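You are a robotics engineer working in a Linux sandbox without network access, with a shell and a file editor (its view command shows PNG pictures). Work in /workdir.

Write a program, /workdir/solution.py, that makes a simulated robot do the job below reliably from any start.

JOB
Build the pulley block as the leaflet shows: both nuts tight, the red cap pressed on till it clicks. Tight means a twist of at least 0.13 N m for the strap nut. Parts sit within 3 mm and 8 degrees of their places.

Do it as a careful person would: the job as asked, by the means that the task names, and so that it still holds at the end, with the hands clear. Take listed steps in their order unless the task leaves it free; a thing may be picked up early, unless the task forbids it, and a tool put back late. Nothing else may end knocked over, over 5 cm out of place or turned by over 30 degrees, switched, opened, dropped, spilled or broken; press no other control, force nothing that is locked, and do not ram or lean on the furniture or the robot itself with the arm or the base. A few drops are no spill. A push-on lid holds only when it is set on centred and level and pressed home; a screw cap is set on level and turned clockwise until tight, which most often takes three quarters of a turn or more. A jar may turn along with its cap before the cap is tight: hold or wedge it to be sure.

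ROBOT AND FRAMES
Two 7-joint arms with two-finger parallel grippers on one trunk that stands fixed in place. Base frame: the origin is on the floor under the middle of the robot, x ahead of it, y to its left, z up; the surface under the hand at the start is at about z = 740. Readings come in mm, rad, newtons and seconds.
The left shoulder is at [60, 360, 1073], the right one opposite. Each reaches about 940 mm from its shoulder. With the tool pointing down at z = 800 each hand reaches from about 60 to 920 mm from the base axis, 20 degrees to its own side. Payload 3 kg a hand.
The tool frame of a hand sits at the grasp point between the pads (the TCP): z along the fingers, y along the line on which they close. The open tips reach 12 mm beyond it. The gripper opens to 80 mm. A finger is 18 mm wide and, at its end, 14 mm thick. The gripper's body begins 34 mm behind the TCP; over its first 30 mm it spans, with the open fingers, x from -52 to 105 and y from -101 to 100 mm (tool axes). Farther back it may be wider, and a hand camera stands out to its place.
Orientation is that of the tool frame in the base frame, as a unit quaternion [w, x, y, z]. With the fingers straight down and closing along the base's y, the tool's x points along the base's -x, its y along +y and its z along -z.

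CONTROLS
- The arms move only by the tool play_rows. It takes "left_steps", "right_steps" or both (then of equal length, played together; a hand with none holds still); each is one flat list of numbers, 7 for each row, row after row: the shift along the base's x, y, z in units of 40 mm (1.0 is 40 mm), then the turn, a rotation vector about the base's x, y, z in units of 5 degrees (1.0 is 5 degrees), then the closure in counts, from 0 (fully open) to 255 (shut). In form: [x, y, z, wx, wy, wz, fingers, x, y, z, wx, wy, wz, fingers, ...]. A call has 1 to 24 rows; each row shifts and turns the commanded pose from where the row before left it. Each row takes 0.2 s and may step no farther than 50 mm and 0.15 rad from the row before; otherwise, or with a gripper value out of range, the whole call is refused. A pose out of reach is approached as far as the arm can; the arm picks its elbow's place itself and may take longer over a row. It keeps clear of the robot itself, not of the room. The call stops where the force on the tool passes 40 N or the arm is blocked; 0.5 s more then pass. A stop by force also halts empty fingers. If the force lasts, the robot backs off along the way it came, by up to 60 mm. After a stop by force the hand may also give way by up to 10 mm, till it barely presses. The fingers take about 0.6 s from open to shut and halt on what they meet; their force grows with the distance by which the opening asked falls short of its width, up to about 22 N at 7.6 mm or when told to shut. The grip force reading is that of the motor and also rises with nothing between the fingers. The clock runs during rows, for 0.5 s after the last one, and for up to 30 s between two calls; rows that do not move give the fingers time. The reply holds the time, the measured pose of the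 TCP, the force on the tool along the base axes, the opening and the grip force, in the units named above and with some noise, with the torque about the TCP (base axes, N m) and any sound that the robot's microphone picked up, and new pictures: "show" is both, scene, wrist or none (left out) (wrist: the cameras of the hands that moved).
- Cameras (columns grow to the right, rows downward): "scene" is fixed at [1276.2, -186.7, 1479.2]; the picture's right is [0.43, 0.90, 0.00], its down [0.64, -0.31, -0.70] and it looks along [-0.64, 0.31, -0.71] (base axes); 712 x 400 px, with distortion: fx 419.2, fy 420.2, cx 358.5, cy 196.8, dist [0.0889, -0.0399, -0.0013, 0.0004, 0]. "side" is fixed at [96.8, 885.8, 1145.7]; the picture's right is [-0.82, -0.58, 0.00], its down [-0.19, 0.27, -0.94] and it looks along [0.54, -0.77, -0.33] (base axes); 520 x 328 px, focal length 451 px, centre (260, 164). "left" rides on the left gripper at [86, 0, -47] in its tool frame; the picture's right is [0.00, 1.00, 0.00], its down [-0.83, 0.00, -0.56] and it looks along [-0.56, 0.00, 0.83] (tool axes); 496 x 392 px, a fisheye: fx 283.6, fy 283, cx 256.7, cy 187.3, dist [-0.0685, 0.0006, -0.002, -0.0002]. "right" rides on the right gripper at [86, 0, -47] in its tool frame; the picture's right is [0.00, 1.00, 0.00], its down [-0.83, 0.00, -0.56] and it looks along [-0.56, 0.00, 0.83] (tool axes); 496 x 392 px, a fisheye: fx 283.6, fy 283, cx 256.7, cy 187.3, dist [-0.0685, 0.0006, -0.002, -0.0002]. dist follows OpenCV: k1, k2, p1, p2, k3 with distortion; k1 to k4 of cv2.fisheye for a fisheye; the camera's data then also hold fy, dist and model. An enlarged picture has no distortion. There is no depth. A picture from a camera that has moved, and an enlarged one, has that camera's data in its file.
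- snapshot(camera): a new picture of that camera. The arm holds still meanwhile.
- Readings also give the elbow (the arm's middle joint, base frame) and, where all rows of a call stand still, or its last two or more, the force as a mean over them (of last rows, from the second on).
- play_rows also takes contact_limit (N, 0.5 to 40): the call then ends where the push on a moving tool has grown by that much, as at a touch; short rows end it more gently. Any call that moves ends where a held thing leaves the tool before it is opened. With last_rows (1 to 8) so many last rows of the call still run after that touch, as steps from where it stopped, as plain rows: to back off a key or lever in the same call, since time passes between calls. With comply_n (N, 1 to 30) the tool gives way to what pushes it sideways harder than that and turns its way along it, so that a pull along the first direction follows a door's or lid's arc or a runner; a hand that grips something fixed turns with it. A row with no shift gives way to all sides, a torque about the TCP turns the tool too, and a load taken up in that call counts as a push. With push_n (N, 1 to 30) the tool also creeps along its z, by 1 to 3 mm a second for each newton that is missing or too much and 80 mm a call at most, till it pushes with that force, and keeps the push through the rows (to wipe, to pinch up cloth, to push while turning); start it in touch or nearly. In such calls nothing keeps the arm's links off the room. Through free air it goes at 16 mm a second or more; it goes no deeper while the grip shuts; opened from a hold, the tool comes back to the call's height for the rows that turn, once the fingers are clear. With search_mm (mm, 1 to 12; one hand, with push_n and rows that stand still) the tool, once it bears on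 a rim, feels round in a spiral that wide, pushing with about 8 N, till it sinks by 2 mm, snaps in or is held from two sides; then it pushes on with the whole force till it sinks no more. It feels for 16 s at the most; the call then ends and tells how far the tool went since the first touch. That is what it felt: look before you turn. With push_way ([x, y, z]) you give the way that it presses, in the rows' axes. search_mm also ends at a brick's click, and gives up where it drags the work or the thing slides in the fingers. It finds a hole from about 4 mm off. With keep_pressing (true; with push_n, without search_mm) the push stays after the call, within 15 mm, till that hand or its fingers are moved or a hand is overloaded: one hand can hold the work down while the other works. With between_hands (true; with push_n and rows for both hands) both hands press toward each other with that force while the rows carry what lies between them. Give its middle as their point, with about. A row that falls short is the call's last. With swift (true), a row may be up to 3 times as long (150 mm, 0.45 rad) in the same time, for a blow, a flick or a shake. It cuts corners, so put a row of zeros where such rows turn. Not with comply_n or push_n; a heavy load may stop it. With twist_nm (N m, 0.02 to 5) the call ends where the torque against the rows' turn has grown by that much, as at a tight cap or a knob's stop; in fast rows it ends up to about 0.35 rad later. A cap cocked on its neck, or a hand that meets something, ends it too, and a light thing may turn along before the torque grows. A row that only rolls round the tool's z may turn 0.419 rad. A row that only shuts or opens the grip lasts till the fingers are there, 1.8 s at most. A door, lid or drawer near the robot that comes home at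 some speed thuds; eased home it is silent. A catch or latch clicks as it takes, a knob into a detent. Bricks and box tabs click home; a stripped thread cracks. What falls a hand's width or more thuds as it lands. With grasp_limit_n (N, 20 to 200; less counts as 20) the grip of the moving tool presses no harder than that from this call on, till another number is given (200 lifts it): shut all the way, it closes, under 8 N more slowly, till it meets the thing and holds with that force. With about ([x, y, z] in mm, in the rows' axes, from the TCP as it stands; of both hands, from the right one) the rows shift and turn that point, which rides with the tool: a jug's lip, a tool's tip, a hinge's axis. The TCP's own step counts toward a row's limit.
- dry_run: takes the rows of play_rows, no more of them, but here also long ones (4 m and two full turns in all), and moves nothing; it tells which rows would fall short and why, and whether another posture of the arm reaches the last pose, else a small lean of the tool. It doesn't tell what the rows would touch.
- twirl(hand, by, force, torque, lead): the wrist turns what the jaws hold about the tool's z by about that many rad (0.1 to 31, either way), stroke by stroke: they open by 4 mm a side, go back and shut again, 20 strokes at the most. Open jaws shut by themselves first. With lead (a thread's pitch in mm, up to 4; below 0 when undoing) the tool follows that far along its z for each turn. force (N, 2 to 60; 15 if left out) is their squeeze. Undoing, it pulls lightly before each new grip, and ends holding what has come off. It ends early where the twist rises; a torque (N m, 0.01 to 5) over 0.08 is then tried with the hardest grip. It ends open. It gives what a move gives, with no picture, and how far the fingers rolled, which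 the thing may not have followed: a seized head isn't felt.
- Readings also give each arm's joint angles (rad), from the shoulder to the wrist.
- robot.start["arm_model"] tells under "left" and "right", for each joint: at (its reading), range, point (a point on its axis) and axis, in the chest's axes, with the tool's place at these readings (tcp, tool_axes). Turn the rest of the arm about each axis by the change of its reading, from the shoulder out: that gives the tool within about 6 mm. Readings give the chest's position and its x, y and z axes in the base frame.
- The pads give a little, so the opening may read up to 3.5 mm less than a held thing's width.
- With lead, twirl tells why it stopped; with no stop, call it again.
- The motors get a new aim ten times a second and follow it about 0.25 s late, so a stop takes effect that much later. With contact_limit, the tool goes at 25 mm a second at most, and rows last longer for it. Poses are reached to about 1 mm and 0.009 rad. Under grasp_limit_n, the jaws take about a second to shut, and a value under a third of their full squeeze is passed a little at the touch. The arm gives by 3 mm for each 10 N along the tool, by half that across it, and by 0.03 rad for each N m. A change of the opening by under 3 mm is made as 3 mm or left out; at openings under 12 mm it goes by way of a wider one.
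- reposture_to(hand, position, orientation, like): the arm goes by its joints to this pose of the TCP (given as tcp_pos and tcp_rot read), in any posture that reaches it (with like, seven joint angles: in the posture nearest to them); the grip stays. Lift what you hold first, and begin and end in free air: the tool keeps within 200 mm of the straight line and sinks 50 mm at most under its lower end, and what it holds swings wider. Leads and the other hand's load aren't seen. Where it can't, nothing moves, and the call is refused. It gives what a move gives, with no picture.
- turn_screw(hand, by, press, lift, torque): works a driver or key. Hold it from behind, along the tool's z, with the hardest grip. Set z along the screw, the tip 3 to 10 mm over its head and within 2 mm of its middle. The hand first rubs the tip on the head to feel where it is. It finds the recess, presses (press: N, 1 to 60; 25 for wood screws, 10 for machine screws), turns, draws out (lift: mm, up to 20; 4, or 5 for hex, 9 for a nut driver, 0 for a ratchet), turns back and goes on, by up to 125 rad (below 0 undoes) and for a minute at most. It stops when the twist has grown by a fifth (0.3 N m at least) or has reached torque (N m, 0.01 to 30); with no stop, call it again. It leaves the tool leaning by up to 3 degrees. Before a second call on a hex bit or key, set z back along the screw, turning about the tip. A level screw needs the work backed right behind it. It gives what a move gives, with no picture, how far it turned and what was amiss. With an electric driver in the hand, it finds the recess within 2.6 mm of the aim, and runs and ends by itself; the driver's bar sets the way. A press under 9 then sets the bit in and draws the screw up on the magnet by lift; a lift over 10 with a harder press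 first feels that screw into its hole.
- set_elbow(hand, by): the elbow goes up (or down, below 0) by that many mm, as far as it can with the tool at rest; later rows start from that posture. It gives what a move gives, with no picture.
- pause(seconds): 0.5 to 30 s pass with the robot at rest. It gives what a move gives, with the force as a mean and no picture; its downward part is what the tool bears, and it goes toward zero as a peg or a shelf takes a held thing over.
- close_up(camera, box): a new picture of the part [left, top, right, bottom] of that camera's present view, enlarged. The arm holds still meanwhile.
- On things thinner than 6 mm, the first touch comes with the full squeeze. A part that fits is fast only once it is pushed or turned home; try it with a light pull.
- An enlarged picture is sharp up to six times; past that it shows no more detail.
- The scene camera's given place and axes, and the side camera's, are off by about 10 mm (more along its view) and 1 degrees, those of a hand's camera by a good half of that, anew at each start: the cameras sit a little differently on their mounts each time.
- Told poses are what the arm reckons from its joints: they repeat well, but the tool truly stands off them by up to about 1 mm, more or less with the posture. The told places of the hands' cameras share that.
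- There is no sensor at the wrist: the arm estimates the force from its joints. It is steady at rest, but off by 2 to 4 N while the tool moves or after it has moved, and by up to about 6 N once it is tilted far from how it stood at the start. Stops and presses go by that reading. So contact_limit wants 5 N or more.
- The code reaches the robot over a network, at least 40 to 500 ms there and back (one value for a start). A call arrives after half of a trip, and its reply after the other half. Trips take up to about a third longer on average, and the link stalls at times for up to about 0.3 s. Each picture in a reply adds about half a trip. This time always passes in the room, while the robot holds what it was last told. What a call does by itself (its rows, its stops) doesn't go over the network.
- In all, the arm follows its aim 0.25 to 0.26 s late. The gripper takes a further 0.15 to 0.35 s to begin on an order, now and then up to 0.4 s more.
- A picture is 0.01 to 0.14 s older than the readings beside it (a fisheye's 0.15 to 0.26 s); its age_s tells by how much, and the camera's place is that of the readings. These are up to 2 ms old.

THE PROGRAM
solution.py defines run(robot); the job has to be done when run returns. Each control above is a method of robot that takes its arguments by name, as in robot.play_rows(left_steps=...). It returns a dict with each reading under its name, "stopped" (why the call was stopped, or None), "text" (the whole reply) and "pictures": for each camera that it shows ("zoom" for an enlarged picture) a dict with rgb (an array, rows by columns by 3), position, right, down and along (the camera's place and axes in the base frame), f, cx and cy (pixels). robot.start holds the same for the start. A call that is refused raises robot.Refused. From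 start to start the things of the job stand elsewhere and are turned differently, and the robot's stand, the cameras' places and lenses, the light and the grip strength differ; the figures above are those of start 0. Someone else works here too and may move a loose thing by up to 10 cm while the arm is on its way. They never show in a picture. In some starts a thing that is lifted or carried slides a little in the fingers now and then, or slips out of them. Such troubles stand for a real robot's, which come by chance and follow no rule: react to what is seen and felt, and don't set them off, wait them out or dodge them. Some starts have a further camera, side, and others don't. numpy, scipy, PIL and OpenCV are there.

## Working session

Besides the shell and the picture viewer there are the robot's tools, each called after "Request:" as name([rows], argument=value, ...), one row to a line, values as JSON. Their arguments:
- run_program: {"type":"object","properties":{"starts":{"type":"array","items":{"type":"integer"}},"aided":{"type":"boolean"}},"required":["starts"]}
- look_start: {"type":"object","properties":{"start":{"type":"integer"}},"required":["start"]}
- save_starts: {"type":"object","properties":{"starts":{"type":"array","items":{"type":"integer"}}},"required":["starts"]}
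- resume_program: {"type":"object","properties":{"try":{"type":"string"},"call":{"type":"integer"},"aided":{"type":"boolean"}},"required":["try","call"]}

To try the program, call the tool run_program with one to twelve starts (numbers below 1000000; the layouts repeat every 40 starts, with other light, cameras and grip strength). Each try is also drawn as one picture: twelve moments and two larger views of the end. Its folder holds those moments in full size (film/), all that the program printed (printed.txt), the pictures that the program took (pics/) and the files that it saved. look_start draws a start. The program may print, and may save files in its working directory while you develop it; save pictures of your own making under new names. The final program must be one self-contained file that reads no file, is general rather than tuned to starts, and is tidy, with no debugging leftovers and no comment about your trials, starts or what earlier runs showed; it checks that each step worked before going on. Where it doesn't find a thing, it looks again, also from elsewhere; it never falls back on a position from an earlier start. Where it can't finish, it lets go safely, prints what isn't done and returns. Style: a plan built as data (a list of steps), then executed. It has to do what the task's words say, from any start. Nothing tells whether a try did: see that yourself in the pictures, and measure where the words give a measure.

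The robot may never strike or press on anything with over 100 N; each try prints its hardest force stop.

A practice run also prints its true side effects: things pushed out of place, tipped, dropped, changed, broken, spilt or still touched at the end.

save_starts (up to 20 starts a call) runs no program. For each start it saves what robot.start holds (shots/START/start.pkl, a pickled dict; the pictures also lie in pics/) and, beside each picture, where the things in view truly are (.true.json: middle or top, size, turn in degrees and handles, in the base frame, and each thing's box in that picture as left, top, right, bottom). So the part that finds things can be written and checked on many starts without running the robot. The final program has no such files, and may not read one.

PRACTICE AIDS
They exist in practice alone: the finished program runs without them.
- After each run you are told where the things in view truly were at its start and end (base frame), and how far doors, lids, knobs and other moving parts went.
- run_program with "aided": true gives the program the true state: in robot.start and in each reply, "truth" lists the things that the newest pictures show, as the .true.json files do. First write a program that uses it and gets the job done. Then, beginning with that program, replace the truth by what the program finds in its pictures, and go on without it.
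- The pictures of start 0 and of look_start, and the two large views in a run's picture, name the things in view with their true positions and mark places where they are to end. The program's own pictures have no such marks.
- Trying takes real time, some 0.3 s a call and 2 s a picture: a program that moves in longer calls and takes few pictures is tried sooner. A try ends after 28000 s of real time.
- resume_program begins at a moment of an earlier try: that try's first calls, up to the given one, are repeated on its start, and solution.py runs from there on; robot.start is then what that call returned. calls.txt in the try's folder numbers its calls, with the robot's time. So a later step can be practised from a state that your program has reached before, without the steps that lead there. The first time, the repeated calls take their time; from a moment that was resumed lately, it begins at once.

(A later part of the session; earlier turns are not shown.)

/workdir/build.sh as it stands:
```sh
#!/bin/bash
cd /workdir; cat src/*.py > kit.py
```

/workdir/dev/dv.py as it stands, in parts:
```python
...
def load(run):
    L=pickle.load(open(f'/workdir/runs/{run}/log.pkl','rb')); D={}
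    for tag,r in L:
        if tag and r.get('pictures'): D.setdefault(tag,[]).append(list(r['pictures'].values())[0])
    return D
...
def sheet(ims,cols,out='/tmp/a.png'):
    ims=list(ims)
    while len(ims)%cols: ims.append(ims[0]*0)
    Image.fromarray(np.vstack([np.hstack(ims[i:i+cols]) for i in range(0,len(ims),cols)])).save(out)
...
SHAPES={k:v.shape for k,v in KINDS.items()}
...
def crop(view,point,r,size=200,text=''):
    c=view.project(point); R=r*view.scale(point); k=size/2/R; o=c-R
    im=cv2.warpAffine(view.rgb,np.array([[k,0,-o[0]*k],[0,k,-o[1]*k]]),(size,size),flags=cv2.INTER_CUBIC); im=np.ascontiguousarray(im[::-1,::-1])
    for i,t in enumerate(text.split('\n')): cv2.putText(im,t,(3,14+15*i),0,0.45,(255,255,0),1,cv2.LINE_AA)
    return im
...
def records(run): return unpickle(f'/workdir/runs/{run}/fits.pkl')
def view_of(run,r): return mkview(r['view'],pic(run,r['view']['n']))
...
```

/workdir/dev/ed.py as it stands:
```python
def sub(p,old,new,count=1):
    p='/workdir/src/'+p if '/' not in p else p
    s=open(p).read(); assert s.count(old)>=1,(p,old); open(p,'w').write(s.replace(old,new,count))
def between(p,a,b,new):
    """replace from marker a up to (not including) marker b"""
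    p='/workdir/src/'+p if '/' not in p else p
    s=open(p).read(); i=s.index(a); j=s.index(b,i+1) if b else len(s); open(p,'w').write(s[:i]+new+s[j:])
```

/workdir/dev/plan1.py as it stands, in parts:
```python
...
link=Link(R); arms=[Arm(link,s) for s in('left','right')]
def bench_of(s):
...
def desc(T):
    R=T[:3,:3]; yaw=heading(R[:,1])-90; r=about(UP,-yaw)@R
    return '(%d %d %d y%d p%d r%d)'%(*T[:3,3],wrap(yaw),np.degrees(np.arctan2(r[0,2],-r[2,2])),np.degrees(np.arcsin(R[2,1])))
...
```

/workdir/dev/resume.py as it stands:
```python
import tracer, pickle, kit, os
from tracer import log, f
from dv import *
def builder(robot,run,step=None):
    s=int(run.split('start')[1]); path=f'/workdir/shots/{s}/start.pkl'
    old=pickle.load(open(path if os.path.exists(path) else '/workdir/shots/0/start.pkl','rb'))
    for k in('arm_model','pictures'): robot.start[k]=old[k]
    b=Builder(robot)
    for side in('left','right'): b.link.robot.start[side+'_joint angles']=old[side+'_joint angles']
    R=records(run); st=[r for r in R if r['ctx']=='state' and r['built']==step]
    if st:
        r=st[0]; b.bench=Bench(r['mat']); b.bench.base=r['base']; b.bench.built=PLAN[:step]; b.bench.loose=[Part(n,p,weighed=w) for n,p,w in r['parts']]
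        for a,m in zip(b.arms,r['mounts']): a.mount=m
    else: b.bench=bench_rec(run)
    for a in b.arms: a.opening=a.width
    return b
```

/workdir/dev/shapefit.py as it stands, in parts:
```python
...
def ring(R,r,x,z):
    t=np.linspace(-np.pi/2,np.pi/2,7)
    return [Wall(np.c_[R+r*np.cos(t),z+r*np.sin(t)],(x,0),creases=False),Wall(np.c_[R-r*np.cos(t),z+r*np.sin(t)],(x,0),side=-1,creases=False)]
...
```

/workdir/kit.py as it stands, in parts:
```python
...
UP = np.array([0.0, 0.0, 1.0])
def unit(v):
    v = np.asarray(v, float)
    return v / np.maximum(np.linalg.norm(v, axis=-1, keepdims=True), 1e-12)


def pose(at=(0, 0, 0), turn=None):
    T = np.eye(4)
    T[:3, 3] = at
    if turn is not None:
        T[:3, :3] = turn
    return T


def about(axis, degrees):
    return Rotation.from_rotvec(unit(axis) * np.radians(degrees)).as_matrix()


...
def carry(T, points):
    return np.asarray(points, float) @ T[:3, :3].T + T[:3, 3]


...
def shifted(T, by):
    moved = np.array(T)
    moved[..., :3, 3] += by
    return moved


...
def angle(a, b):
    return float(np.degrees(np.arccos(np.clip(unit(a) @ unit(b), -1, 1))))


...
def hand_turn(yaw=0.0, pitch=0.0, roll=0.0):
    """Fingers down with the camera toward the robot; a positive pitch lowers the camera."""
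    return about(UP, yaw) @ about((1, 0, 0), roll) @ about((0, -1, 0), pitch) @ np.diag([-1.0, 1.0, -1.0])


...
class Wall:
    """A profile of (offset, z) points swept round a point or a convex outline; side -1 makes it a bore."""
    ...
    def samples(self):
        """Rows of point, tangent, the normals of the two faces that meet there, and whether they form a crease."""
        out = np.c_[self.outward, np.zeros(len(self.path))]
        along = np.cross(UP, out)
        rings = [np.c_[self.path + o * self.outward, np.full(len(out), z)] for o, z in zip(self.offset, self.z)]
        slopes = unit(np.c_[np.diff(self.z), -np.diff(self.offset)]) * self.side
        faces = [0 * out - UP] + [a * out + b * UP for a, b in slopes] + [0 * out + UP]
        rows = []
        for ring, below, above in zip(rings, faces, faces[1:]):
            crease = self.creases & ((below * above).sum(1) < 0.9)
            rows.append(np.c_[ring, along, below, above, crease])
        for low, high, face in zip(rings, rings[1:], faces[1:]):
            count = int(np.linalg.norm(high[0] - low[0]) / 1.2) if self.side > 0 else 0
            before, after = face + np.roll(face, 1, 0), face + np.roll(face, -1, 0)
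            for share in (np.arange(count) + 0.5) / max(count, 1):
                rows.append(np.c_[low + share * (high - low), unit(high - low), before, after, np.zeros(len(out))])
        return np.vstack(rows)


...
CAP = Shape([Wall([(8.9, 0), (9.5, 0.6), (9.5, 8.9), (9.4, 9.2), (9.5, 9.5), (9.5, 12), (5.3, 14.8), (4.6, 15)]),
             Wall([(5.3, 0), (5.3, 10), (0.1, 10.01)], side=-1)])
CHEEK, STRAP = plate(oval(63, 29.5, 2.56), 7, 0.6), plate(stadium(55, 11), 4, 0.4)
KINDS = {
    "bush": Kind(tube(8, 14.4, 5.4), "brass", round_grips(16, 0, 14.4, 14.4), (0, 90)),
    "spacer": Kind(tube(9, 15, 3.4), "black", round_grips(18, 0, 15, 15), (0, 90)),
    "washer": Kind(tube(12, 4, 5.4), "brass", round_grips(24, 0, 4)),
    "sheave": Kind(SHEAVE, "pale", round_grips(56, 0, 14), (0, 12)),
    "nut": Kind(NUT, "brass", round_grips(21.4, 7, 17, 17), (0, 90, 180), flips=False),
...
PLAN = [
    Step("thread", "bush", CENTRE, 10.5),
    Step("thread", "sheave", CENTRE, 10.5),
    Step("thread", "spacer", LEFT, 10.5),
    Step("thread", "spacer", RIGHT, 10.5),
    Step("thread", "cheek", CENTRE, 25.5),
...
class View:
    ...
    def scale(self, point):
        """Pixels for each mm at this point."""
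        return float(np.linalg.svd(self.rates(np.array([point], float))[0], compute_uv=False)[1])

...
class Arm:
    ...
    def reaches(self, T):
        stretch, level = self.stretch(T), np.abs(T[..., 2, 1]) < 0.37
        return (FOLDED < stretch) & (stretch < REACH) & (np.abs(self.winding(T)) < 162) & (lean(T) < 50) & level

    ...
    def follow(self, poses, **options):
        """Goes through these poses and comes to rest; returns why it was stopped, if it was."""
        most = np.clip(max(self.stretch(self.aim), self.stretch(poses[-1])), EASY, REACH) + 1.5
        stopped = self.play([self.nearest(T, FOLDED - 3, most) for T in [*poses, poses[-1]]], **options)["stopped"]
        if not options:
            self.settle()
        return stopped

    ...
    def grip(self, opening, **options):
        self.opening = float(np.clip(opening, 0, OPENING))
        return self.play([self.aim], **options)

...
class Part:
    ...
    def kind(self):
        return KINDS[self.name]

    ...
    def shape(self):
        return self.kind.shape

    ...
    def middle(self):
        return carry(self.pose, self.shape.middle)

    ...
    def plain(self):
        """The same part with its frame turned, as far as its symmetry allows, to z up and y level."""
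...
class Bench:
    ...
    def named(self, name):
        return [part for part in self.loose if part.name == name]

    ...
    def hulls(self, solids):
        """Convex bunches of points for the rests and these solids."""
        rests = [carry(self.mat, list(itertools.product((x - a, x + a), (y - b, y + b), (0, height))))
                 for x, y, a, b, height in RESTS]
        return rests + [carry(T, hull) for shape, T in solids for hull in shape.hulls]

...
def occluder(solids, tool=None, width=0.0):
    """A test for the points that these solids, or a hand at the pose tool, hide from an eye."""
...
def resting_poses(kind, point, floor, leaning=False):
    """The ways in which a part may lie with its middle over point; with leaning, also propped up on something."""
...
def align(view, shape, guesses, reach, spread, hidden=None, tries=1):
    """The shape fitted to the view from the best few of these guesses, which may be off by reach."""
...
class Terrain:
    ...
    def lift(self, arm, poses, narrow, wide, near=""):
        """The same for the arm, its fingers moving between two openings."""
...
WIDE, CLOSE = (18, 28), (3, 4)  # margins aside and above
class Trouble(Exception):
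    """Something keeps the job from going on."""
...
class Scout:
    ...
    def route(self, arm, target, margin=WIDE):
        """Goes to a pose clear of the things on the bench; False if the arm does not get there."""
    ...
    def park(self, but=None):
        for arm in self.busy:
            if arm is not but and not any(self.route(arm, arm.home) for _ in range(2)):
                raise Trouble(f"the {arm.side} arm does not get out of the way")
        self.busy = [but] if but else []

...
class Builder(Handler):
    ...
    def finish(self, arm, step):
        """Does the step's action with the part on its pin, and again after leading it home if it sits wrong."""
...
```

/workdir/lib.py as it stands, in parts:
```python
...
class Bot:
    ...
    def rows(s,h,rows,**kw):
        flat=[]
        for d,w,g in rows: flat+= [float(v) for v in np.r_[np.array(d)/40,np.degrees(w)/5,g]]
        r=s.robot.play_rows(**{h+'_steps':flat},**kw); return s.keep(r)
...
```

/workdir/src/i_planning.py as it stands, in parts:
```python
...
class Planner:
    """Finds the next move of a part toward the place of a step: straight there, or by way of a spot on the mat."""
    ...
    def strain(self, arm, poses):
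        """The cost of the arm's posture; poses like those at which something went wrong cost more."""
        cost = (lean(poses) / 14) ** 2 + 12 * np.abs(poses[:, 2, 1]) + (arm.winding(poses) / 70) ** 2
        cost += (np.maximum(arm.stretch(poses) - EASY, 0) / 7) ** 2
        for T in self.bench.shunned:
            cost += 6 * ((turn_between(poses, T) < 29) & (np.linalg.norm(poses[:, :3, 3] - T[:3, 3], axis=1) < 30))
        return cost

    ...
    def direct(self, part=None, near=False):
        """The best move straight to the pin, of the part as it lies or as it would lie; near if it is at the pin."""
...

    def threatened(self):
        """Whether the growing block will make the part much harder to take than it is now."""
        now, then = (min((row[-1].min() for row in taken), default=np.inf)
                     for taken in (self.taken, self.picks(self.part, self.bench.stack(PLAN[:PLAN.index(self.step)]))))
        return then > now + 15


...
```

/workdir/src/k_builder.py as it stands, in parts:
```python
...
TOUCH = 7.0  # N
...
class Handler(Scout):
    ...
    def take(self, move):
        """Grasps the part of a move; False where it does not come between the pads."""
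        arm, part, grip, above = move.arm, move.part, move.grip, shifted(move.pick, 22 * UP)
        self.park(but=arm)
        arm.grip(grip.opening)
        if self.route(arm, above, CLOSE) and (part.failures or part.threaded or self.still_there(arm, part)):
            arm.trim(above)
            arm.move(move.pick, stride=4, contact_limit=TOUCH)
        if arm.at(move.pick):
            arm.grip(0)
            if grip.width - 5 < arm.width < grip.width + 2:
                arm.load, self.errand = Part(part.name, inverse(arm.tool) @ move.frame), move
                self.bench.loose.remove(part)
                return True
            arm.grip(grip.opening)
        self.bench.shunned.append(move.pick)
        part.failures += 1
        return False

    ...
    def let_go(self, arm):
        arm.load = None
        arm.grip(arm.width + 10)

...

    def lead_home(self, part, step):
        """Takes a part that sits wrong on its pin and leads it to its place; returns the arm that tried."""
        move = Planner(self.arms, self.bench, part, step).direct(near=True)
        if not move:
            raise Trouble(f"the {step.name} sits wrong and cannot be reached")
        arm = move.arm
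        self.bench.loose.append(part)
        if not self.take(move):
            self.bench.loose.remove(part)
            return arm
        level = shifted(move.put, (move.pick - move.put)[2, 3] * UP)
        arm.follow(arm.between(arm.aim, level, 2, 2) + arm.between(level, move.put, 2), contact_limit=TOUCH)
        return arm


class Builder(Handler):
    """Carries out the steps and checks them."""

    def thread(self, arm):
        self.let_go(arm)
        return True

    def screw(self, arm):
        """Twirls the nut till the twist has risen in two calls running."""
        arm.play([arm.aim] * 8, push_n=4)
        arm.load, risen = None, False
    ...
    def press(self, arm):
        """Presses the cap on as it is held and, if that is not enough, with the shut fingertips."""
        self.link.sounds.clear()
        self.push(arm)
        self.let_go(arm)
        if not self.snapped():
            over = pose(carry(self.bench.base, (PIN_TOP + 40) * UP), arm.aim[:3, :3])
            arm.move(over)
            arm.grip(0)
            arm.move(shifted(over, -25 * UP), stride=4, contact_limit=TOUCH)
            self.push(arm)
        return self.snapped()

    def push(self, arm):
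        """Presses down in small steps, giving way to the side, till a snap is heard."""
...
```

```bash
cd /workdir && cat > /tmp/e1.py <<'EOF'
from ed import *
sub('k_builder.py','''        self.link.sounds.clear()
        self.push(arm)
        self.let_go(arm)''','''        self.push(arm)
        self.let_go(arm)''')
sub('k_builder.py','''                self.bench.loose.remove(part)
                return True
''','''                self.bench.loose.remove(part)
                self.link.sounds.clear()
                return True
''')
sub('i_planning.py','''    def threatened(self):''','''    def tap(self):
        """An arm, and the pose in which its shut fingertips have pressed the high side of the part level; or None."""
        part, found = self.part.plain(), []
        top = part.shape.high[2] * UP
        rim = carry(part.pose, part.shape.hulls[0][::5] * [0.85, 0.85, 0] + top)
        tools = np.array([pose(turn=hand_turn(yaw, pitch)) @ pose((-9 * np.sign(pitch), 0, -12))
                          for yaw in range(0, 360, 15) for pitch in range(-36, 37, 12)])
        for arm, spot in itertools.product(self.arms, rim):
            poses = shifted(tools, [*spot[:2], carry(part.pose, top)[2] - 2])
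            poses = poses[arm.reaches(poses)]
            poses = poses[self.terrain.lift(arm, poses, 0, 0) < 0]
            tight = self.terrain.lift(arm, poses, 0, 0, "near ") > 0
            found += [(cost, arm, T) for cost, T in zip(self.strain(arm, poses) + 5 * tight - 4 * spot[2], poses)]
        return min(found, key=lambda item: item[0])[1:] if found else None

    def threatened(self):''')
between('k_builder.py','    def lead_home(','\n\nclass Builder','''    def tap(self, planner, place):
        """Frees a part that is cocked on its pin with the fingertips; returns the arm that did it."""
        if not (found := planner.tap()):
            raise Trouble(f"the {planner.part.name} sits wrong and cannot be reached")
        arm, low = found
        self.park(but=arm)
        arm.grip(0)
        if self.route(arm, shifted(low, 20 * UP), CLOSE) and arm.move(low, stride=2, contact_limit=TOUCH):
            arm.move(shifted(arm.aim, (place - planner.part.pose)[:3, 3] * [1, 1, 0]), stride=1)
        return arm

    def lead_home(self, part, step):
        """Takes a part that sits wrong on its pin and leads it to its place; returns the arm that tried."""
        planner = Planner(self.arms, self.bench, part, step)
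        move = planner.direct(near=True)
        self.bench.loose.append(part)
        arm = move.arm if move else self.tap(planner, self.bench.base @ step.place)
        if move and self.take(move):
            level = shifted(move.put, (move.pick - move.put)[2, 3] * UP)
            arm.follow(arm.between(arm.aim, level, 2, 2) + arm.between(level, move.put, 2), contact_limit=TOUCH)
        else:
            self.bench.loose.remove(part)
        return arm
''')
EOF
./py /tmp/e1.py && ./build.sh && cat > /tmp/t1.py <<'EOF'
from plan1 import *
b=bench_of(12); b.built=PLAN[:1]; step=PLAN[1]
for h in range(0,360,45):
    R=about(UP,h)@about((0,1,0),13.5)
    p=Part('sheave',b.base@pose((0,0,21),R),threaded=True)
    t=time.time(); pl=Planner(arms,b,p,step); r=pl.tap()
    hi=-unit(p.pose[:3,2]*[1,1,0])
    if r:
        a,T=r; e=carry(T,[[9,0,12],[-9,0,12]]); e=e[e[:,2].argmin()]-b.base[:3,3]
        print(h,'high',hi[:2],a.side,desc(T),'edge',e,'%.1fs'%(time.time()-t), pl.direct(near=True) is not None)
    else: print(h,None)
EOF
./py /tmp/t1.py
```

```text
0 high [-0. -1.] right (693 43 796 y15 p36 r0) edge [-21.57  -6.51  32.61] 0.1s False
45 high [ 0.71 -0.71] left (696 35 796 y-165 p-36 r0) edge [-19.14 -14.52  32.61] 0.1s False
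90 high [ 1. -0.] right (702 28 796 y-180 p-36 r0) edge [-13.05 -21.57  32.61] 0.1s False
135 high [0.71 0.71] left (694 62 796 y-15 p35 r0) edge [-20.5   13.03  32.61] 0.1s False
180 high [0. 1.] left (692 54 796 y-15 p35 r0) edge [-22.36   4.65  32.61] 0.1s False
225 high [-0.71  0.71] left (696 37 796 y-165 p-36 r0) edge [-19.1  -12.53  32.61] 0.1s False
270 None
315 high [-0.71 -0.71] left (694 56 796 y-15 p35 r0) edge [-20.86   6.71  32.61] 0.1s False
```

```bash
cd /workdir && cat > /tmp/e1.py <<'EOF'
from ed import *
between('i_planning.py','    def tap(self):','    def threatened','''    def tap(self):
        """An arm, and the pose in which its shut fingertips have pressed the high side of the part level; or None."""
        part, found = self.part.plain(), []
        top = carry(part.pose, part.shape.high[2] * UP)
        rim = top + (part.shape.hulls[0][::5] * [0.85, 0.85, 0]) @ part.pose[:3, :3].T
        tools = np.array([pose(turn=hand_turn(yaw, side * pitch)) @ pose((-9 * side, aside, -12)) for yaw, side, pitch, aside
                          in itertools.product(range(0, 360, 15), (1, -1), range(0, 37, 12), (-10, 0, 10))])
        for arm, spot in itertools.product(self.arms, rim[rim[:, 2] > (top[2] + rim[:, 2].max()) / 2 - 0.5]):
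            poses = shifted(tools, [*spot[:2], top[2] - 2])
            poses = poses[arm.reaches(poses)]
            poses = poses[self.terrain.lift(arm, poses, 0, 0) < 0]
            tight = self.terrain.lift(arm, poses, 0, 0, "near ") > 0
            found += [(cost, arm, T) for cost, T in zip(self.strain(arm, poses) + 5 * tight - 4 * spot[2], poses)]
        return min(found, key=lambda item: item[0])[1:] if found else None

''')
EOF
./py /tmp/e1.py && ./build.sh && ./py /tmp/t1.py
```

```text
0 high [-0. -1.] left (693 30 796 y-15 p35 r0) edge [-22.08 -19.66  32.61] 0.2s False
45 None
90 None
135 None
180 high [0. 1.] left (701 73 796 y0 p24 r0) edge [-16.83  23.1   32.61] 0.1s False
225 high [-0.71  0.71] left (692 31 796 y-15 p35 r0) edge [-23.03 -18.36  32.61] 0.1s False
270 high [-1.  0.] left (701 71 796 y0 p24 r0) edge [-16.77  21.9   32.61] 0.1s False
315 high [-0.71 -0.71] right (699 27 796 y-180 p-36 r0) edge [-15.46 -22.52  32.61] 0.1s False
```

```bash
cd /workdir && cat > /tmp/e1.py <<'EOF'
from ed import *
between('i_planning.py','    def tap(self):','    def threatened','''    def tap(self):
        """An arm, and the pose in which its shut fingertips have pressed the high side of the part level; or None."""
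        part, found = self.part.plain(), []
        top, hull = carry(part.pose, part.shape.high[2] * UP), part.shape.hulls[0]
        rim = carry(part.pose, hull[hull[:, 2] == hull[:, 2].max()][::2])
        tools = np.array([pose(turn=hand_turn(yaw, pitch)) @ pose((x, y, -12)) for yaw, pitch, x, y
                          in itertools.product(range(0, 360, 15), range(-36, 37, 12), (-4, 4), (-8, 0, 8))])
        for arm, spot in itertools.product(self.arms, rim[rim[:, 2] > (top[2] + rim[:, 2].max()) / 2 - 0.5]):
            poses = shifted(tools, [*spot[:2], top[2] - 2])
            poses = poses[arm.reaches(poses)]
            poses = poses[self.terrain.lift(arm, poses, 0, 0) < 0]
            tight = self.terrain.lift(arm, poses, 0, 0, "near ") > 0
            found += [(cost, arm, T) for cost, T in zip(self.strain(arm, poses) + 5 * tight - 4 * spot[2], poses)]
        return min(found, key=lambda item: item[0])[1:] if found else None

''')
EOF
./py /tmp/e1.py && ./build.sh && sed -i 's/e=carry(T,\[\[9,0,12\],\[-9,0,12\]\]); e=e\[e\[:,2\].argmin()\]-b.base\[:3,3\]/e=carry(T,[0,0,12])-b.base[:3,3]/; s/range(0,360,45)/range(0,360,30)/' /tmp/t1.py && ./py /tmp/t1.py
```

```text
0 high [-0. -1.] right (692 21 790 y-180 p-24 r0) edge [-17.65 -28.31  30.99] 0.3s False
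30 high [ 0.5  -0.87] left (743 47 792 y0 p-12 r0) edge [26.19 -2.59 31.78] 0.2s False
60 high [ 0.87 -0.5 ] left (744 50 792 y0 p-12 r0) edge [26.73  0.44 31.78] 0.2s False
90 high [ 1. -0.] left (745 57 792 y0 p-12 r0) edge [27.87  8.   31.78] 0.2s False
120 high [0.87 0.5 ] left (744 65 792 y0 p-12 r0) edge [26.73 15.56 31.78] 0.2s False
150 high [0.5  0.87] left (743 68 792 y0 p-12 r0) edge [26.19 18.59 31.78] 0.2s False
180 high [0. 1.] right (692 78 790 y-180 p-24 r0) edge [-17.65  28.31  30.99] 0.2s False
210 high [-0.5   0.87] right (690 75 790 y-180 p-24 r0) edge [-19.64  25.96  30.99] 0.2s False
240 high [-0.87  0.5 ] right (685 65 792 y-180 p-12 r0) edge [-26.73  15.56  31.78] 0.2s False
270 high [-1.  0.] right (684 58 792 y-180 p-12 r0) edge [-27.87   8.    31.78] 0.2s False
300 high [-0.87 -0.5 ] right (685 50 792 y-180 p-12 r0) edge [-26.73   0.44  31.78] 0.3s False
330 high [-0.5  -0.87] right (690 40 790 y-180 p-24 r0) edge [-19.64  -9.96  30.99] 0.2s False
```

```bash
cd /workdir && cat > solution.py <<'EOF'
import sys; sys.path[:0]=['/workdir','/workdir/dev']
from resume import *
def run(robot):
    b=builder(robot,'027_start12',1)
    b.bench.loose.remove(min(b.bench.named('sheave'),key=lambda p:np.linalg.norm(p.middle[:2]-[646,339])))
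    b.busy=[b.arms[0]]
    try: b.finish(b.arms[0],PLAN[1]); print('ok')
    except Trouble as e: print(e)
    b.bench.built.append(PLAN[1])
    b.park()
    print(open('trace.txt').read())
EOF
sed -n 112,120p runs/027_start12/calls.txt | cut -c1-150
```

```text
112 227.5 s play_rows
113 231.4 s play_rows
114 231.7 s close_up
115 236.0 s play_rows
116 236.3 s close_up
117 240.7 s play_rows
```

Request:
resume_program(try="027_start12", call=116)

```text
start 12: the program ran to its end; ended at 270 s after 13 calls; force stops 0; side effects: none; picture: runs/028_start12/film.png
truly, at the start (base frame, mm): bronze bush middle [737.0, 184.0, 756.0], turned 76.0 degrees; white sheave middle [647.0, 339.0, 756.0], turned -5.0 degrees; black spacer middle [711.0, 464.0, 747.0], turned -47.0 degrees; black spacer middle [583.0, 321.0, 756.0], turned -135.0 degrees; teak cheek middle [610.0, -218.0, 760.0], turned -90.0 degrees; bronze bush middle [638.0, 179.0, 756.0], turned 35.0 degrees; white sheave middle [741.0, 313.0, 756.0], turned -134.0 degrees; small becket eye middle [579.0, -20.0, 755.0], turned -150.0 degrees; large head eye middle [623.0, -93.0, 756.0], turned 6.0 degrees; teak cheek middle [715.0, -218.0, 760.0], turned -90.0 degrees; bronze bush middle [690.0, 143.0, 756.0], turned -2.0 degrees; white sheave middle [825.0, 409.0, 754.0], turned -47.0 degrees; black spacer middle [591.0, 280.0, 756.0], turned 172.0 degrees; black spacer middle [817.0, 337.0, 756.0], turned -116.0 degrees; teak cheek middle [820.0, -218.0, 760.0], turned -90.0 degrees; steel strap middle [825.0, 50.0, 759.0], turned -90.0 degrees
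truly, at the end (base frame, mm): bronze bush middle [715.0, 50.0, 767.0], turned 82.0 degrees; white sheave middle [715.0, 51.0, 767.0], turned -33.0 degrees; black spacer middle [711.0, 464.0, 747.0], turned -47.0 degrees; black spacer middle [583.0, 321.0, 756.0], turned -135.0 degrees; teak cheek middle [610.0, -218.0, 760.0], turned -90.0 degrees; bronze bush middle [638.0, 179.0, 756.0], turned 35.0 degrees; white sheave middle [741.0, 313.0, 756.0], turned -134.0 degrees; small becket eye middle [579.0, -20.0, 755.0], turned -150.0 degrees; large head eye middle [623.0, -93.0, 756.0], turned 6.0 degrees; teak cheek middle [715.0, -218.0, 760.0], turned -90.0 degrees; bronze bush middle [690.0, 143.0, 756.0], turned -2.0 degrees; white sheave middle [825.0, 409.0, 754.0], turned -47.0 degrees; black spacer middle [591.0, 280.0, 756.0], turned 172.0 degrees; black spacer middle [817.0, 337.0, 756.0], turned -116.0 degrees; teak cheek middle [820.0, -218.0, 760.0], turned -90.0 degrees; steel strap middle [625.0, 49.0, 751.0], turned -60.0 degrees
ok
   2  238.5      fit inspect sheave pic 1 sup 0.81 d [0.1 -0.7 10.5] rot [13.2 2.5 -0.6]
   4  241.3      fit inspect sheave pic 2 sup 0.81 d [0.1 -0.7 10.9] rot [13.2 2.4 0.2]
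   4  241.3   SEAT sheave [0.9 0.2 11.1] tilt 13.4 yaw -0.1
   4  241.3   LEAD HOME sheave
   6  248.1      shut to 0.0
   9  258.4     play_rows r {'contact_limit': 7.0} tcp [692.9 79.0 791.8] F [2.2 0.5 -0.2] w 0.0    
  11  261.4      fit inspect sheave pic 3 sup 0.75 d [0.4 0.5 2.2] rot [0.2 -0.7 0.2]
  11  261.4   SEAT sheave [0.5 -0.5 2.2] tilt 0.7 yaw 0.2
```

```bash
cd /workdir && cat > /tmp/t2.py <<'EOF'
from dv import *
import os
runs=[r for r in sorted(os.listdir('runs')) if r>='023' and os.path.exists(f'runs/{r}/fits.pkl') and r<'028']
out=[]
for run in runs:
    try: R=records(run)
    except Exception as e: print(run,e); continue
    seen={}
    for r in R:
        if r['ctx'] in('examine','identify','load') and r.get('shape') in('cap','nut') and (r['ctx']!='identify' or r['score']>0.5):
            seen.setdefault((r['view']['n'],r['ctx'],r['shape']),[]).append(r)
    for (n,ctx,sh),rs in seen.items():
        out.append((run,n,ctx,sh,rs))
    print(run,Counter((c,s) for (n,c,s) in seen))
pickle.dump(out,open('dev/capnut.pkl','wb')); print(len(out))
EOF
./py /tmp/t2.py; grep -n "cap" runs/027_start6/trace.txt | cut -c1-170 | head -70
```

```text
023_start0 Counter({('examine', 'nut'): 4, ('identify', 'nut'): 3, ('load', 'nut'): 2, ('examine', 'cap'): 2, ('identify', 'cap'): 1, ('load', 'cap'): 1})
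023_start1 Counter({('examine', 'cap'): 3, ('examine', 'nut'): 2, ('load', 'nut'): 2, ('identify', 'cap'): 1, ('identify', 'nut'): 1, ('load', 'cap'): 1})
023_start11 Counter({('identify', 'nut'): 4, ('examine', 'nut'): 3, ('load', 'nut'): 2, ('examine', 'cap'): 2, ('identify', 'cap'): 1, ('load', 'cap'): 1})
023_start22 Counter({('identify', 'nut'): 2, ('identify', 'cap'): 1})
023_start3 Counter({('examine', 'nut'): 3, ('load', 'nut'): 2, ('identify', 'cap'): 1, ('identify', 'nut'): 1, ('examine', 'cap'): 1, ('load', 'cap'): 1})
023_start4 Counter({('identify', 'nut'): 3, ('identify', 'cap'): 1})
023_start6 Counter({('load', 'cap'): 36, ('examine', 'cap'): 15, ('identify', 'nut'): 4, ('examine', 'nut'): 4, ('load', 'nut'): 2, ('identify', 'cap'): 1})
023_start8 Counter({('load', 'cap'): 33, ('examine', 'cap'): 14, ('identify', 'cap'): 2, ('identify', 'nut'): 2, ('examine', 'nut'): 2, ('load', 'nut'): 2})
024_start41 Counter({('identify', 'nut'): 3, ('identify', 'cap'): 1})
024_start42 Counter({('identify', 'nut'): 2, ('identify', 'cap'): 1})
024_start44 Counter({('identify', 'nut'): 2, ('identify', 'cap'): 1})
024_start45 Counter({('identify', 'nut'): 2, ('identify', 'cap'): 1})
024_start46 Counter({('identify', 'cap'): 3, ('identify', 'nut'): 3})
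024_start48 Counter({('identify', 'nut'): 2, ('identify', 'cap'): 1})
024_start52 Counter({('identify', 'nut'): 2, ('identify', 'cap'): 1})
024_start71 Counter({('identify', 'nut'): 1, ('identify', 'cap'): 1})
025_start1 Counter({('examine', 'nut'): 3, ('examine', 'cap'): 3, ('load', 'nut'): 2, ('identify', 'cap'): 1, ('identify', 'nut'): 1, ('load', 'cap'): 1})
025_start11 Counter({('identify', 'cap'): 1, ('identify', 'nut'): 1})
025_start2 Counter({('load', 'nut'): 4, ('examine', 'nut'): 3, ('identify', 'nut'): 2, ('examine', 'cap'): 2, ('identify', 'cap'): 1, ('load', 'cap'): 1})
025_start22 Counter({('examine', 'nut'): 3, ('identify', 'nut'): 2, ('load', 'nut'): 2, ('identify', 'cap'): 1, ('examine', 'cap'): 1, ('load', 'cap'): 1})
025_start4 Counter({('identify', 'nut'): 3, ('identify', 'cap'): 1})
025_start5 Counter({('examine', 'nut'): 5, ('identify', 'nut'): 2, ('load', 'nut'): 2, ('identify', 'cap'): 1, ('examine', 'cap'): 1, ('load', 'cap'): 1})
025_start6 Counter({('examine', 'nut'): 5, ('identify', 'nut'): 2, ('load', 'nut'): 2, ('identify', 'cap'): 1, ('examine', 'cap'): 1})
025_start9 Counter({('identify', 'nut'): 3, ('examine', 'nut'): 2, ('load', 'nut'): 2, ('identify', 'cap'): 1})
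026_start4 Counter()
027_start11 Counter({('examine', 'nut'): 4, ('load', 'nut'): 2, ('examine', 'cap'): 2, ('identify', 'cap'): 1, ('identify', 'nut'): 1, ('load', 'cap'): 1})
027_start12 Counter({('identify', 'nut'): 2, ('identify', 'cap'): 2})
027_start26 Counter({('examine', 'nut'): 4, ('identify', 'nut'): 2, ('load', 'nut'): 2, ('identify', 'cap'): 1, ('examine', 'cap'): 1, ('load', 'cap'): 1})
027_start31 Counter({('examine', 'nut'): 6, ('load', 'nut'): 2, ('examine', 'cap'): 2, ('identify', 'nut'): 1, ('identify', 'cap'): 1, ('load', 'cap'): 1})
027_start32 Counter({('identify', 'nut'): 3, ('identify', 'cap'): 1})
027_start33 Counter({('identify', 'nut'): 2, ('examine', 'nut'): 2, ('load', 'nut'): 2, ('examine', 'cap'): 2, ('identify', 'cap'): 1, ('load', 'cap'): 1})
027_start36 Counter({('examine', 'nut'): 6, ('load', 'nut'): 3, ('identify', 'cap'): 2, ('identify', 'nut'): 2, ('examine', 'cap'): 1, ('load', 'cap'): 1})
027_start4 Counter({('examine', 'nut'): 5, ('identify', 'nut'): 2, ('load', 'nut'): 2, ('examine', 'cap'): 2, ('identify', 'cap'): 1, ('load', 'cap'): 1})
027_start6 Counter({('examine', 'cap'): 14, ('examine', 'nut'): 4, ('load', 'cap'): 4, ('identify', 'nut'): 2, ('load', 'nut'): 2, ('identify', 'cap'): 1})
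027_start8 Counter({('load', 'nut'): 4, ('examine', 'cap'): 3, ('identify', 'nut'): 2, ('examine', 'nut'): 2, ('identify', 'cap'): 1, ('load', 'cap'): 1})
027_start9 Counter({('identify', 'nut'): 2, ('examine', 'nut'): 2, ('load', 'nut'): 2, ('identify', 'cap'): 1, ('examine', 'cap'): 1, ('load', 'cap'): 1})
397
12:  69  111.4      seen cap 0.66 [903 -115 749] tilt 166 pic 21
401: 527  960.8 STEP 19 cap cpu 169 real 1973
402: 531  972.8      fit examine cap pic 145 sup 0.52 d [0.5 -0.3 0.8] rot [-0.2 -2.7 -0.6]
403: 531  972.8      fit examine cap pic 145 sup 0.45 d [-2.3 0.4 -4.0] rot [-1.7 -2.8 0.9]
404: 531  972.8      fit examine cap pic 145 sup 0.63 d [-0.5 -0.1 2.9] rot [-36.9 2.7 173.9]
405: 531  972.8      fit examine cap pic 145 sup 0.54 d [1.1 -0.1 -1.3] rot [-0.5 4.8 2.0]
406: 534  978.0      fit there cap pic 146 sup 0.50 d [0.3 -0.1 1.2] rot [0.3 0.2 0.0]
409: 538  984.2   take cap r (899 -114 755 y174 p-37 r0)->(639 -39 765 y-180 p-11 r0) drop 0 cost 89 RELAY sh 0.9 st 714 w 18.1 g 22 
411: 544 1002.9      fit examine cap pic 147 sup 0.56 d [-1.5 -0.2 0.8] rot [-0.3 -7.5 -2.9]
412: 544 1002.9      fit examine cap pic 147 sup 0.66 d [0.4 -0.0 2.0] rot [0.4 4.7 -0.6]
413: 544 1002.9      fit examine cap pic 147 sup 0.59 d [-3.5 -0.1 1.9] rot [40.5 -1.0 -175.3]
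414: 544 1002.9      fit examine cap pic 147 sup 0.28 d [1.4 0.2 -1.7] rot [-0.7 -0.3 1.8]
415: 547 1006.7      fit there cap pic 148 sup 0.33 d [2.2 -0.2 0.4] rot [-0.3 0.7 -0.2]
418: 552 1014.3   take cap r (632 -39 765 y-1 p26 r0)->(715 50 849 y75 p0 r0) drop 0 cost 5 sh 1.0 st 520 w 17.8 g 22 
419: 554 1018.1      fit load cap pic 149 sup 0.32 d [-0.0 -0.3 -4.8] rot [-16.7 3.3 -0.2]
420: 554 1018.1      fit load cap pic 149 sup 0.18 d [0.5 -0.9 -2.6] rot [0.2 0.6 0.0]
421: 556 1020.4      fit load cap pic 150 sup 0.38 d [-0.0 -0.5 -4.6] rot [-15.8 1.5 -0.5]
422: 556 1020.4      fit load cap pic 150 sup 0.16 d [-0.0 -0.5 -2.9] rot [0.6 -0.3 -0.0]
423: 558 1023.1      fit load cap pic 151 sup 0.37 d [-0.1 -0.2 4.2] rot [-52.2 14.1 0.3]
424: 558 1023.1      fit load cap pic 151 sup 0.19 d [0.2 -1.0 -3.4] rot [-2.7 1.8 -0.2]
426: 558 1023.1   SET ASIDE cap
428: 564 1039.7      fit examine cap pic 152 sup 0.52 d [3.2 -5.4 -1.7] rot [0.4 -1.1 0.9]
429: 564 1039.7      fit examine cap pic 152 sup 0.52 d [-2.2 3.9 3.6] rot [-0.9 0.9 -1.9]
430: 564 1039.7      fit examine cap pic 152 sup 0.64 d [0.3 0.1 2.2] rot [-26.8 18.6 123.5]
431: 564 1039.7      fit examine cap pic 152 sup 0.30 d [-0.2 0.3 0.9] rot [-1.3 -0.6 -1.3]
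432: 567 1044.0      fit there cap pic 153 sup 0.33 d [0.2 -2.2 -2.0] rot [0.8 0.1 -0.4]
435: 571 1050.2   take cap l (593 113 765 y-61 p26 r0)->(715 50 849 y-74 p0 r0) drop -0 cost 4 sh 1.0 st 458 w 18.4 g 22 
436: 573 1053.4      fit load cap pic 154 sup 0.42 d [0.3 -0.2 3.9] rot [51.2 14.8 -0.1]
437: 573 1053.4      fit load cap pic 154 sup 0.25 d [0.4 -0.4 3.7] rot [1.2 -4.4 -1.0]
441: 574 1053.4   SET ASIDE cap
443: 580 1070.6      fit examine cap pic 156 sup 0.54 d [0.2 2.2 0.2] rot [-1.9 1.2 7.6]
444: 580 1070.6      fit examine cap pic 156 sup 0.60 d [-1.9 -1.8 0.9] rot [2.2 -1.4 -3.5]
445: 583 1077.0      fit there cap pic 157 sup 0.62 d [-0.4 -0.4 1.0] rot [-0.2 -0.2 0.9]
448: 588 1084.5   take cap r (593 6 763 y45 p0 r0)->(594 5 763 y59 p0 r0) drop 0 cost 70 RELAY sh 1.0 st 569 w 18.4 g 22 
450: 593 1095.5      fit examine cap pic 158 sup 0.61 d [-0.6 -0.2 1.4] rot [0.4 -0.6 1.2]
451: 593 1095.5      fit examine cap pic 158 sup 0.66 d [0.2 0.2 2.2] rot [-3.2 3.8 0.7]
452: 593 1095.5      fit examine cap pic 158 sup 0.64 d [3.7 3.7 -4.2] rot [0.3 -0.4 0.3]
453: 593 1095.5      fit examine cap pic 158 sup 0.58 d [-3.9 -3.6 5.0] rot [1.5 -1.6 0.1]
454: 596 1102.2      fit there cap pic 159 sup 0.64 d [-0.3 -0.6 0.9] rot [-0.2 -0.1 0.4]
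457: 598 1106.1   take cap r (594 5 763 y45 p0 r0)->(594 5 763 y59 p0 r0) drop 0 cost 70 RELAY sh 1.0 st 569 w 17.8 g 22 
459: 603 1117.4      fit examine cap pic 160 sup 0.58 d [-0.7 -0.2 1.3] rot [0.6 -0.8 4.0]
460: 603 1117.4      fit examine cap pic 160 sup 0.64 d [0.2 0.2 2.1] rot [-3.3 3.9 -2.3]
461: 603 1117.4      fit examine cap pic 160 sup 0.64 d [3.4 3.7 -4.2] rot [0.7 -0.1 1.0]
462: 603 1117.4      fit examine cap pic 160 sup 0.53 d [-3.6 -3.3 4.4] rot [1.2 -1.8 1.7]
463: 606 1124.2      fit there cap pic 161 sup 0.61 d [-0.2 -0.3 1.0] rot [-0.2 -0.1 1.0]
466: 611 1131.9   take cap r (594 5 763 y45 p0 r0)->(594 5 763 y59 p0 r0) drop 0 cost 70 RELAY sh 1.0 st 569 w 18.4 g 22 
468: 616 1143.1      fit examine cap pic 162 sup 0.60 d [-0.4 -0.1 1.4] rot [0.4 -0.4 2.4]
469: 616 1143.1      fit examine cap pic 162 sup 0.71 d [0.1 0.1 2.1] rot [-0.6 0.7 -0.5]
470: 616 1143.1      fit examine cap pic 162 sup 0.64 d [3.9 3.8 -4.1] rot [0.5 -0.3 0.2]
471: 616 1143.1      fit examine cap pic 162 sup 0.57 d [-4.0 -3.6 4.9] rot [1.3 -1.7 -0.0]
472: 619 1149.8      fit there cap pic 163 sup 0.61 d [-0.3 -0.2 0.9] rot [-0.2 -0.1 0.3]
475: 621 1153.8   take cap r (594 5 763 y45 p0 r0)->(594 5 763 y59 p0 r0) drop 0 cost 70 RELAY sh 1.0 st 569 w 18.4 g 22 
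477: 626 1165.3      fit examine cap pic 164 sup 0.60 d [-0.5 0.2 1.6] rot [0.5 -0.5 -0.7]
478: 626 1165.3      fit examine cap pic 164 sup 0.66 d [0.2 0.2 2.1] rot [-3.1 3.6 2.7]
479: 626 1165.3      fit examine cap pic 164 sup 0.65 d [3.8 4.2 -4.0] rot [0.5 -0.5 2.4]
480: 626 1165.3      fit examine cap pic 164 sup 0.55 d [-3.8 -3.5 4.7] rot [1.4 -1.7 0.2]
481: 629 1172.0      fit there cap pic 165 sup 0.62 d [-0.4 -0.7 0.9] rot [-0.1 -0.1 0.9]
484: 631 1176.1   take cap r (594 6 763 y45 p0 r0)->(594 5 763 y59 p0 r0) drop 0 cost 70 RELAY sh 1.0 st 570 w 17.8 g 22 
486: 636 1187.4      fit examine cap pic 166 sup 0.60 d [0.1 -0.8 1.3] rot [0.4 -0.6 2.0]
487: 636 1187.4      fit examine cap pic 166 sup 0.66 d [0.2 0.2 2.1] rot [-3.4 3.7 -0.4]
488: 636 1187.4      fit examine cap pic 166 sup 0.63 d [4.5 3.1 -4.4] rot [0.2 -0.7 1.0]
489: 636 1187.4      fit examine cap pic 166 sup 0.57 d [-4.1 -3.7 5.2] rot [1.6 -1.5 -0.6]
490: 639 1194.2      fit there cap pic 167 sup 0.62 d [-0.4 -0.2 0.9] rot [-0.2 0.0 0.4]
493: 641 1198.3   take cap r (595 5 763 y45 p0 r0)->(594 5 763 y59 p0 r0) drop 0 cost 70 RELAY sh 1.0 st 569 w 18.4 g 22 
495: 646 1209.5      fit examine cap pic 168 sup 0.59 d [-0.3 -1.0 1.3] rot [0.6 -0.6 -1.3]
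496: 646 1209.5      fit examine cap pic 168 sup 0.69 d [0.1 0.0 2.2] rot [-0.7 0.8 3.9]
497: 646 1209.5      fit examine cap pic 168 sup 0.64 d [4.0 2.8 -4.2] rot [0.3 -0.5 -0.1]
498: 646 1209.5      fit examine cap pic 168 sup 0.54 d [-3.7 -3.3 4.5] rot [1.5 -1.4 -0.4]
499: 649 1215.7      fit there cap pic 169 sup 0.62 d [-0.3 -0.3 1.0] rot [-0.2 -0.1 0.9]
502: 652 1220.9   take cap r (595 4 763 y45 p0 r0)->(594 5 763 y59 p0 r0) drop 0 cost 70 RELAY sh 1.0 st 569 w 18.4 g 22 
```

```bash
cd /workdir && cat > /tmp/t3.py <<'EOF'
from dv import *
D=pickle.load(open('dev/capnut.pkl','rb'))
ims=[]
for k,(run,n,ctx,sh,rs) in enumerate(D):
    if sh=='cap' and ctx=='examine':
        r=max(rs,key=lambda r:r['support']); v=view_of(run,r)
        ims.append(crop(v,carry(r['pose'],CAP.middle),17,130,'%d\n%.0f'%(k,angle(UP,r['pose'][:3,2]))))
sheet(ims,12); print(len(ims))
EOF
./py /tmp/t3.py
```

```text
Traceback (most recent call last):
  File "/tmp/t3.py", line 6, in <module>
    r=max(rs,key=lambda r:r['support']); v=view_of(run,r)
                                           ~~~~~~~^^^^^^^
  File "/workdir/dev/dv.py", line 81, in view_of
    def view_of(run,r): return mkview(r['view'],pic(run,r['view']['n']))
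                                                ~~~^^^^^^^^^^^^^^^^^^^^
  File "/workdir/dev/dv.py", line 79, in pic
    fs=sorted(glob.glob(f'/workdir/runs/{run}/pics/*_zoom.png'),key=lambda p:int(p.split('/')[-1].split('_')[0])); return np.array(Image.open(fs[n-1]).convert('RGB'))
                                                                                                                                              ~~^^^^^
IndexError: list index out of range
```

View /tmp/a.png

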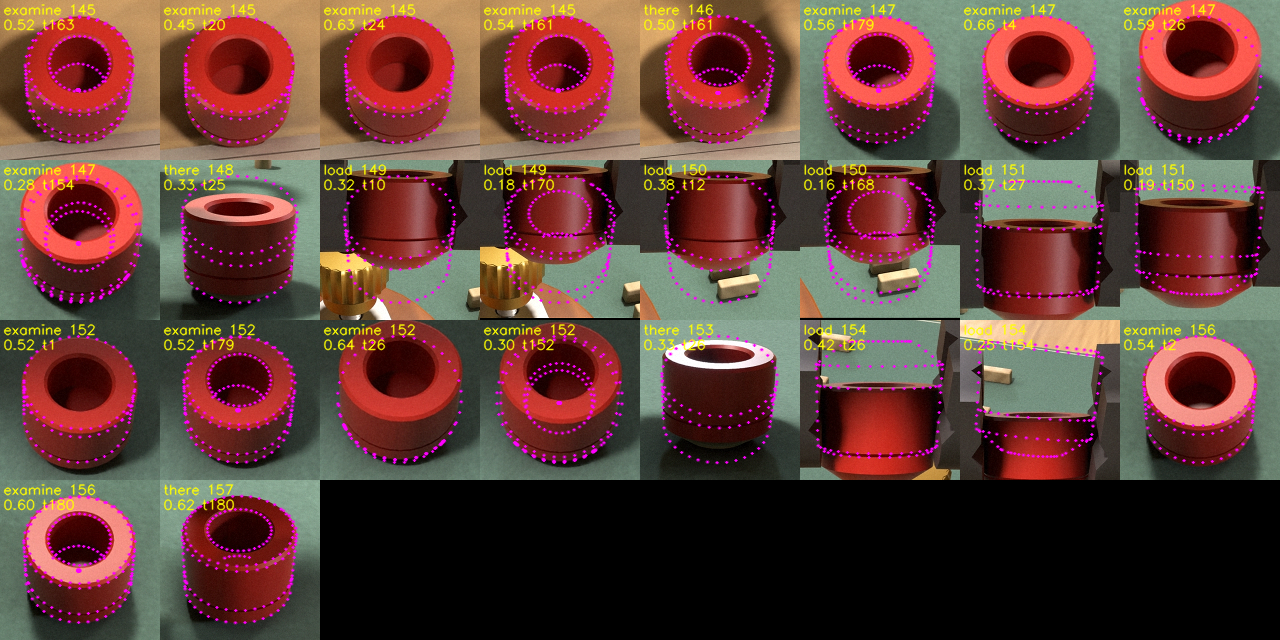

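```bash
cd /workdir && cat > /tmp/t3.py <<'EOF'
from dv import *
import os
D=pickle.load(open('dev/capnut.pkl','rb'))
D=[d for d in D if glob.glob(f'runs/{d[0]}/pics/*_zoom.png')]
pickle.dump(D,open('dev/capnut.pkl','wb')); print(len(D),Counter((d[2],d[3]) for d in D))
ims=[]
for k,(run,n,ctx,sh,rs) in enumerate(D):
    if sh=='cap' and ctx=='examine':
        r=max(rs,key=lambda r:r['support']); v=view_of(run,r)
        ims.append(crop(v,carry(r['pose'],CAP.middle),17,150,'%d\n%.0f'%(k,angle(UP,r['pose'][:3,2]))))
sheet(ims,10); print(len(ims))
EOF
./py /tmp/t3.py
```

```text
228 Counter({('examine', 'nut'): 56, ('identify', 'nut'): 54, ('examine', 'cap'): 36, ('load', 'nut'): 35, ('identify', 'cap'): 31, ('load', 'cap'): 16})
36
```

View /tmp/a.png

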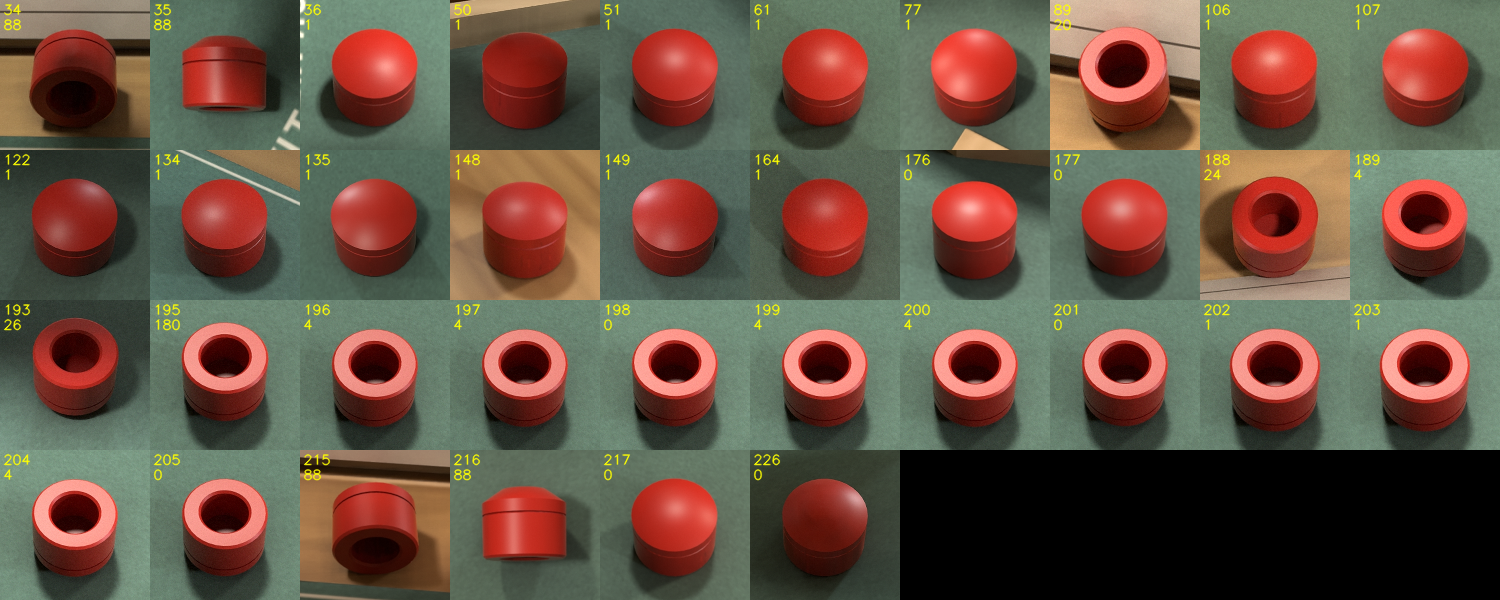

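```bash
cd /workdir && cat > /tmp/e1.py <<'EOF'
from ed import *
sub('c_parts.py','Wall([(5.3, 0), (5.3, 10), (0.1, 10.01)], side=-1)','Wall([(5.8, 0), (5.1, 0.7), (5.1, 10), (0, 10.01)], side=-1)')
sub('b_shapes.py','''            rows.append(np.c_[ring, along, below, above, crease])
''','''            if np.ptp(ring[:, 0]):
                rows.append(np.c_[ring, along, below, above, crease])
''')
EOF
./py /tmp/e1.py && ./build.sh && cat > /tmp/t4.py <<'EOF'
from dv import *
import kit,sys
D=pickle.load(open('dev/capnut.pkl','rb'))
SH=SHAPES|{n:getattr(kit,n) for n in('PINS','TIPS','FOOT','JIG','MAT','STAND')}
def hid(a): return a and occluder([(SH[n],T) for n,T in a[0]],a[1],a[2])
out=[]
for k,(run,n,ctx,sh,rs) in enumerate(D):
    if ctx!='examine' or k in range(198,206): continue
    r=max(rs,key=lambda r:r['support']); v=view_of(run,r); kind=KINDS[sh]; h=hid(r['hidden']); shape=kind.shape
    mid=carry(r['pose'],shape.middle); floor=749 if mid[2]>753 else 740
    g=resting_poses(kind,mid,floor,True); spread=[2,2,2.5,3,3,5]; fits=[]
    sp=spot(v,shape,g,12,h,shape.radius/25); groups={}
    for rank,(s,T,shift) in enumerate(sp):
        key=round(angle(UP,T[:3,2])/22.5)
        if key not in groups or rank<3: groups[key]=1; fits.append((rank,s,align(v,shape,[T],12,spread,h)))
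    sc=v.scale(mid)
    out.append((k,sh,sc,[(rank,s,f.pose,f.edges) for rank,s,f in fits]))
pickle.dump(out,open('/tmp/cand.pkl','wb'))
EOF
time ./py /tmp/t4.py
```

```text
real	0m39.423s
user	0m39.277s
sys	0m0.448s
```

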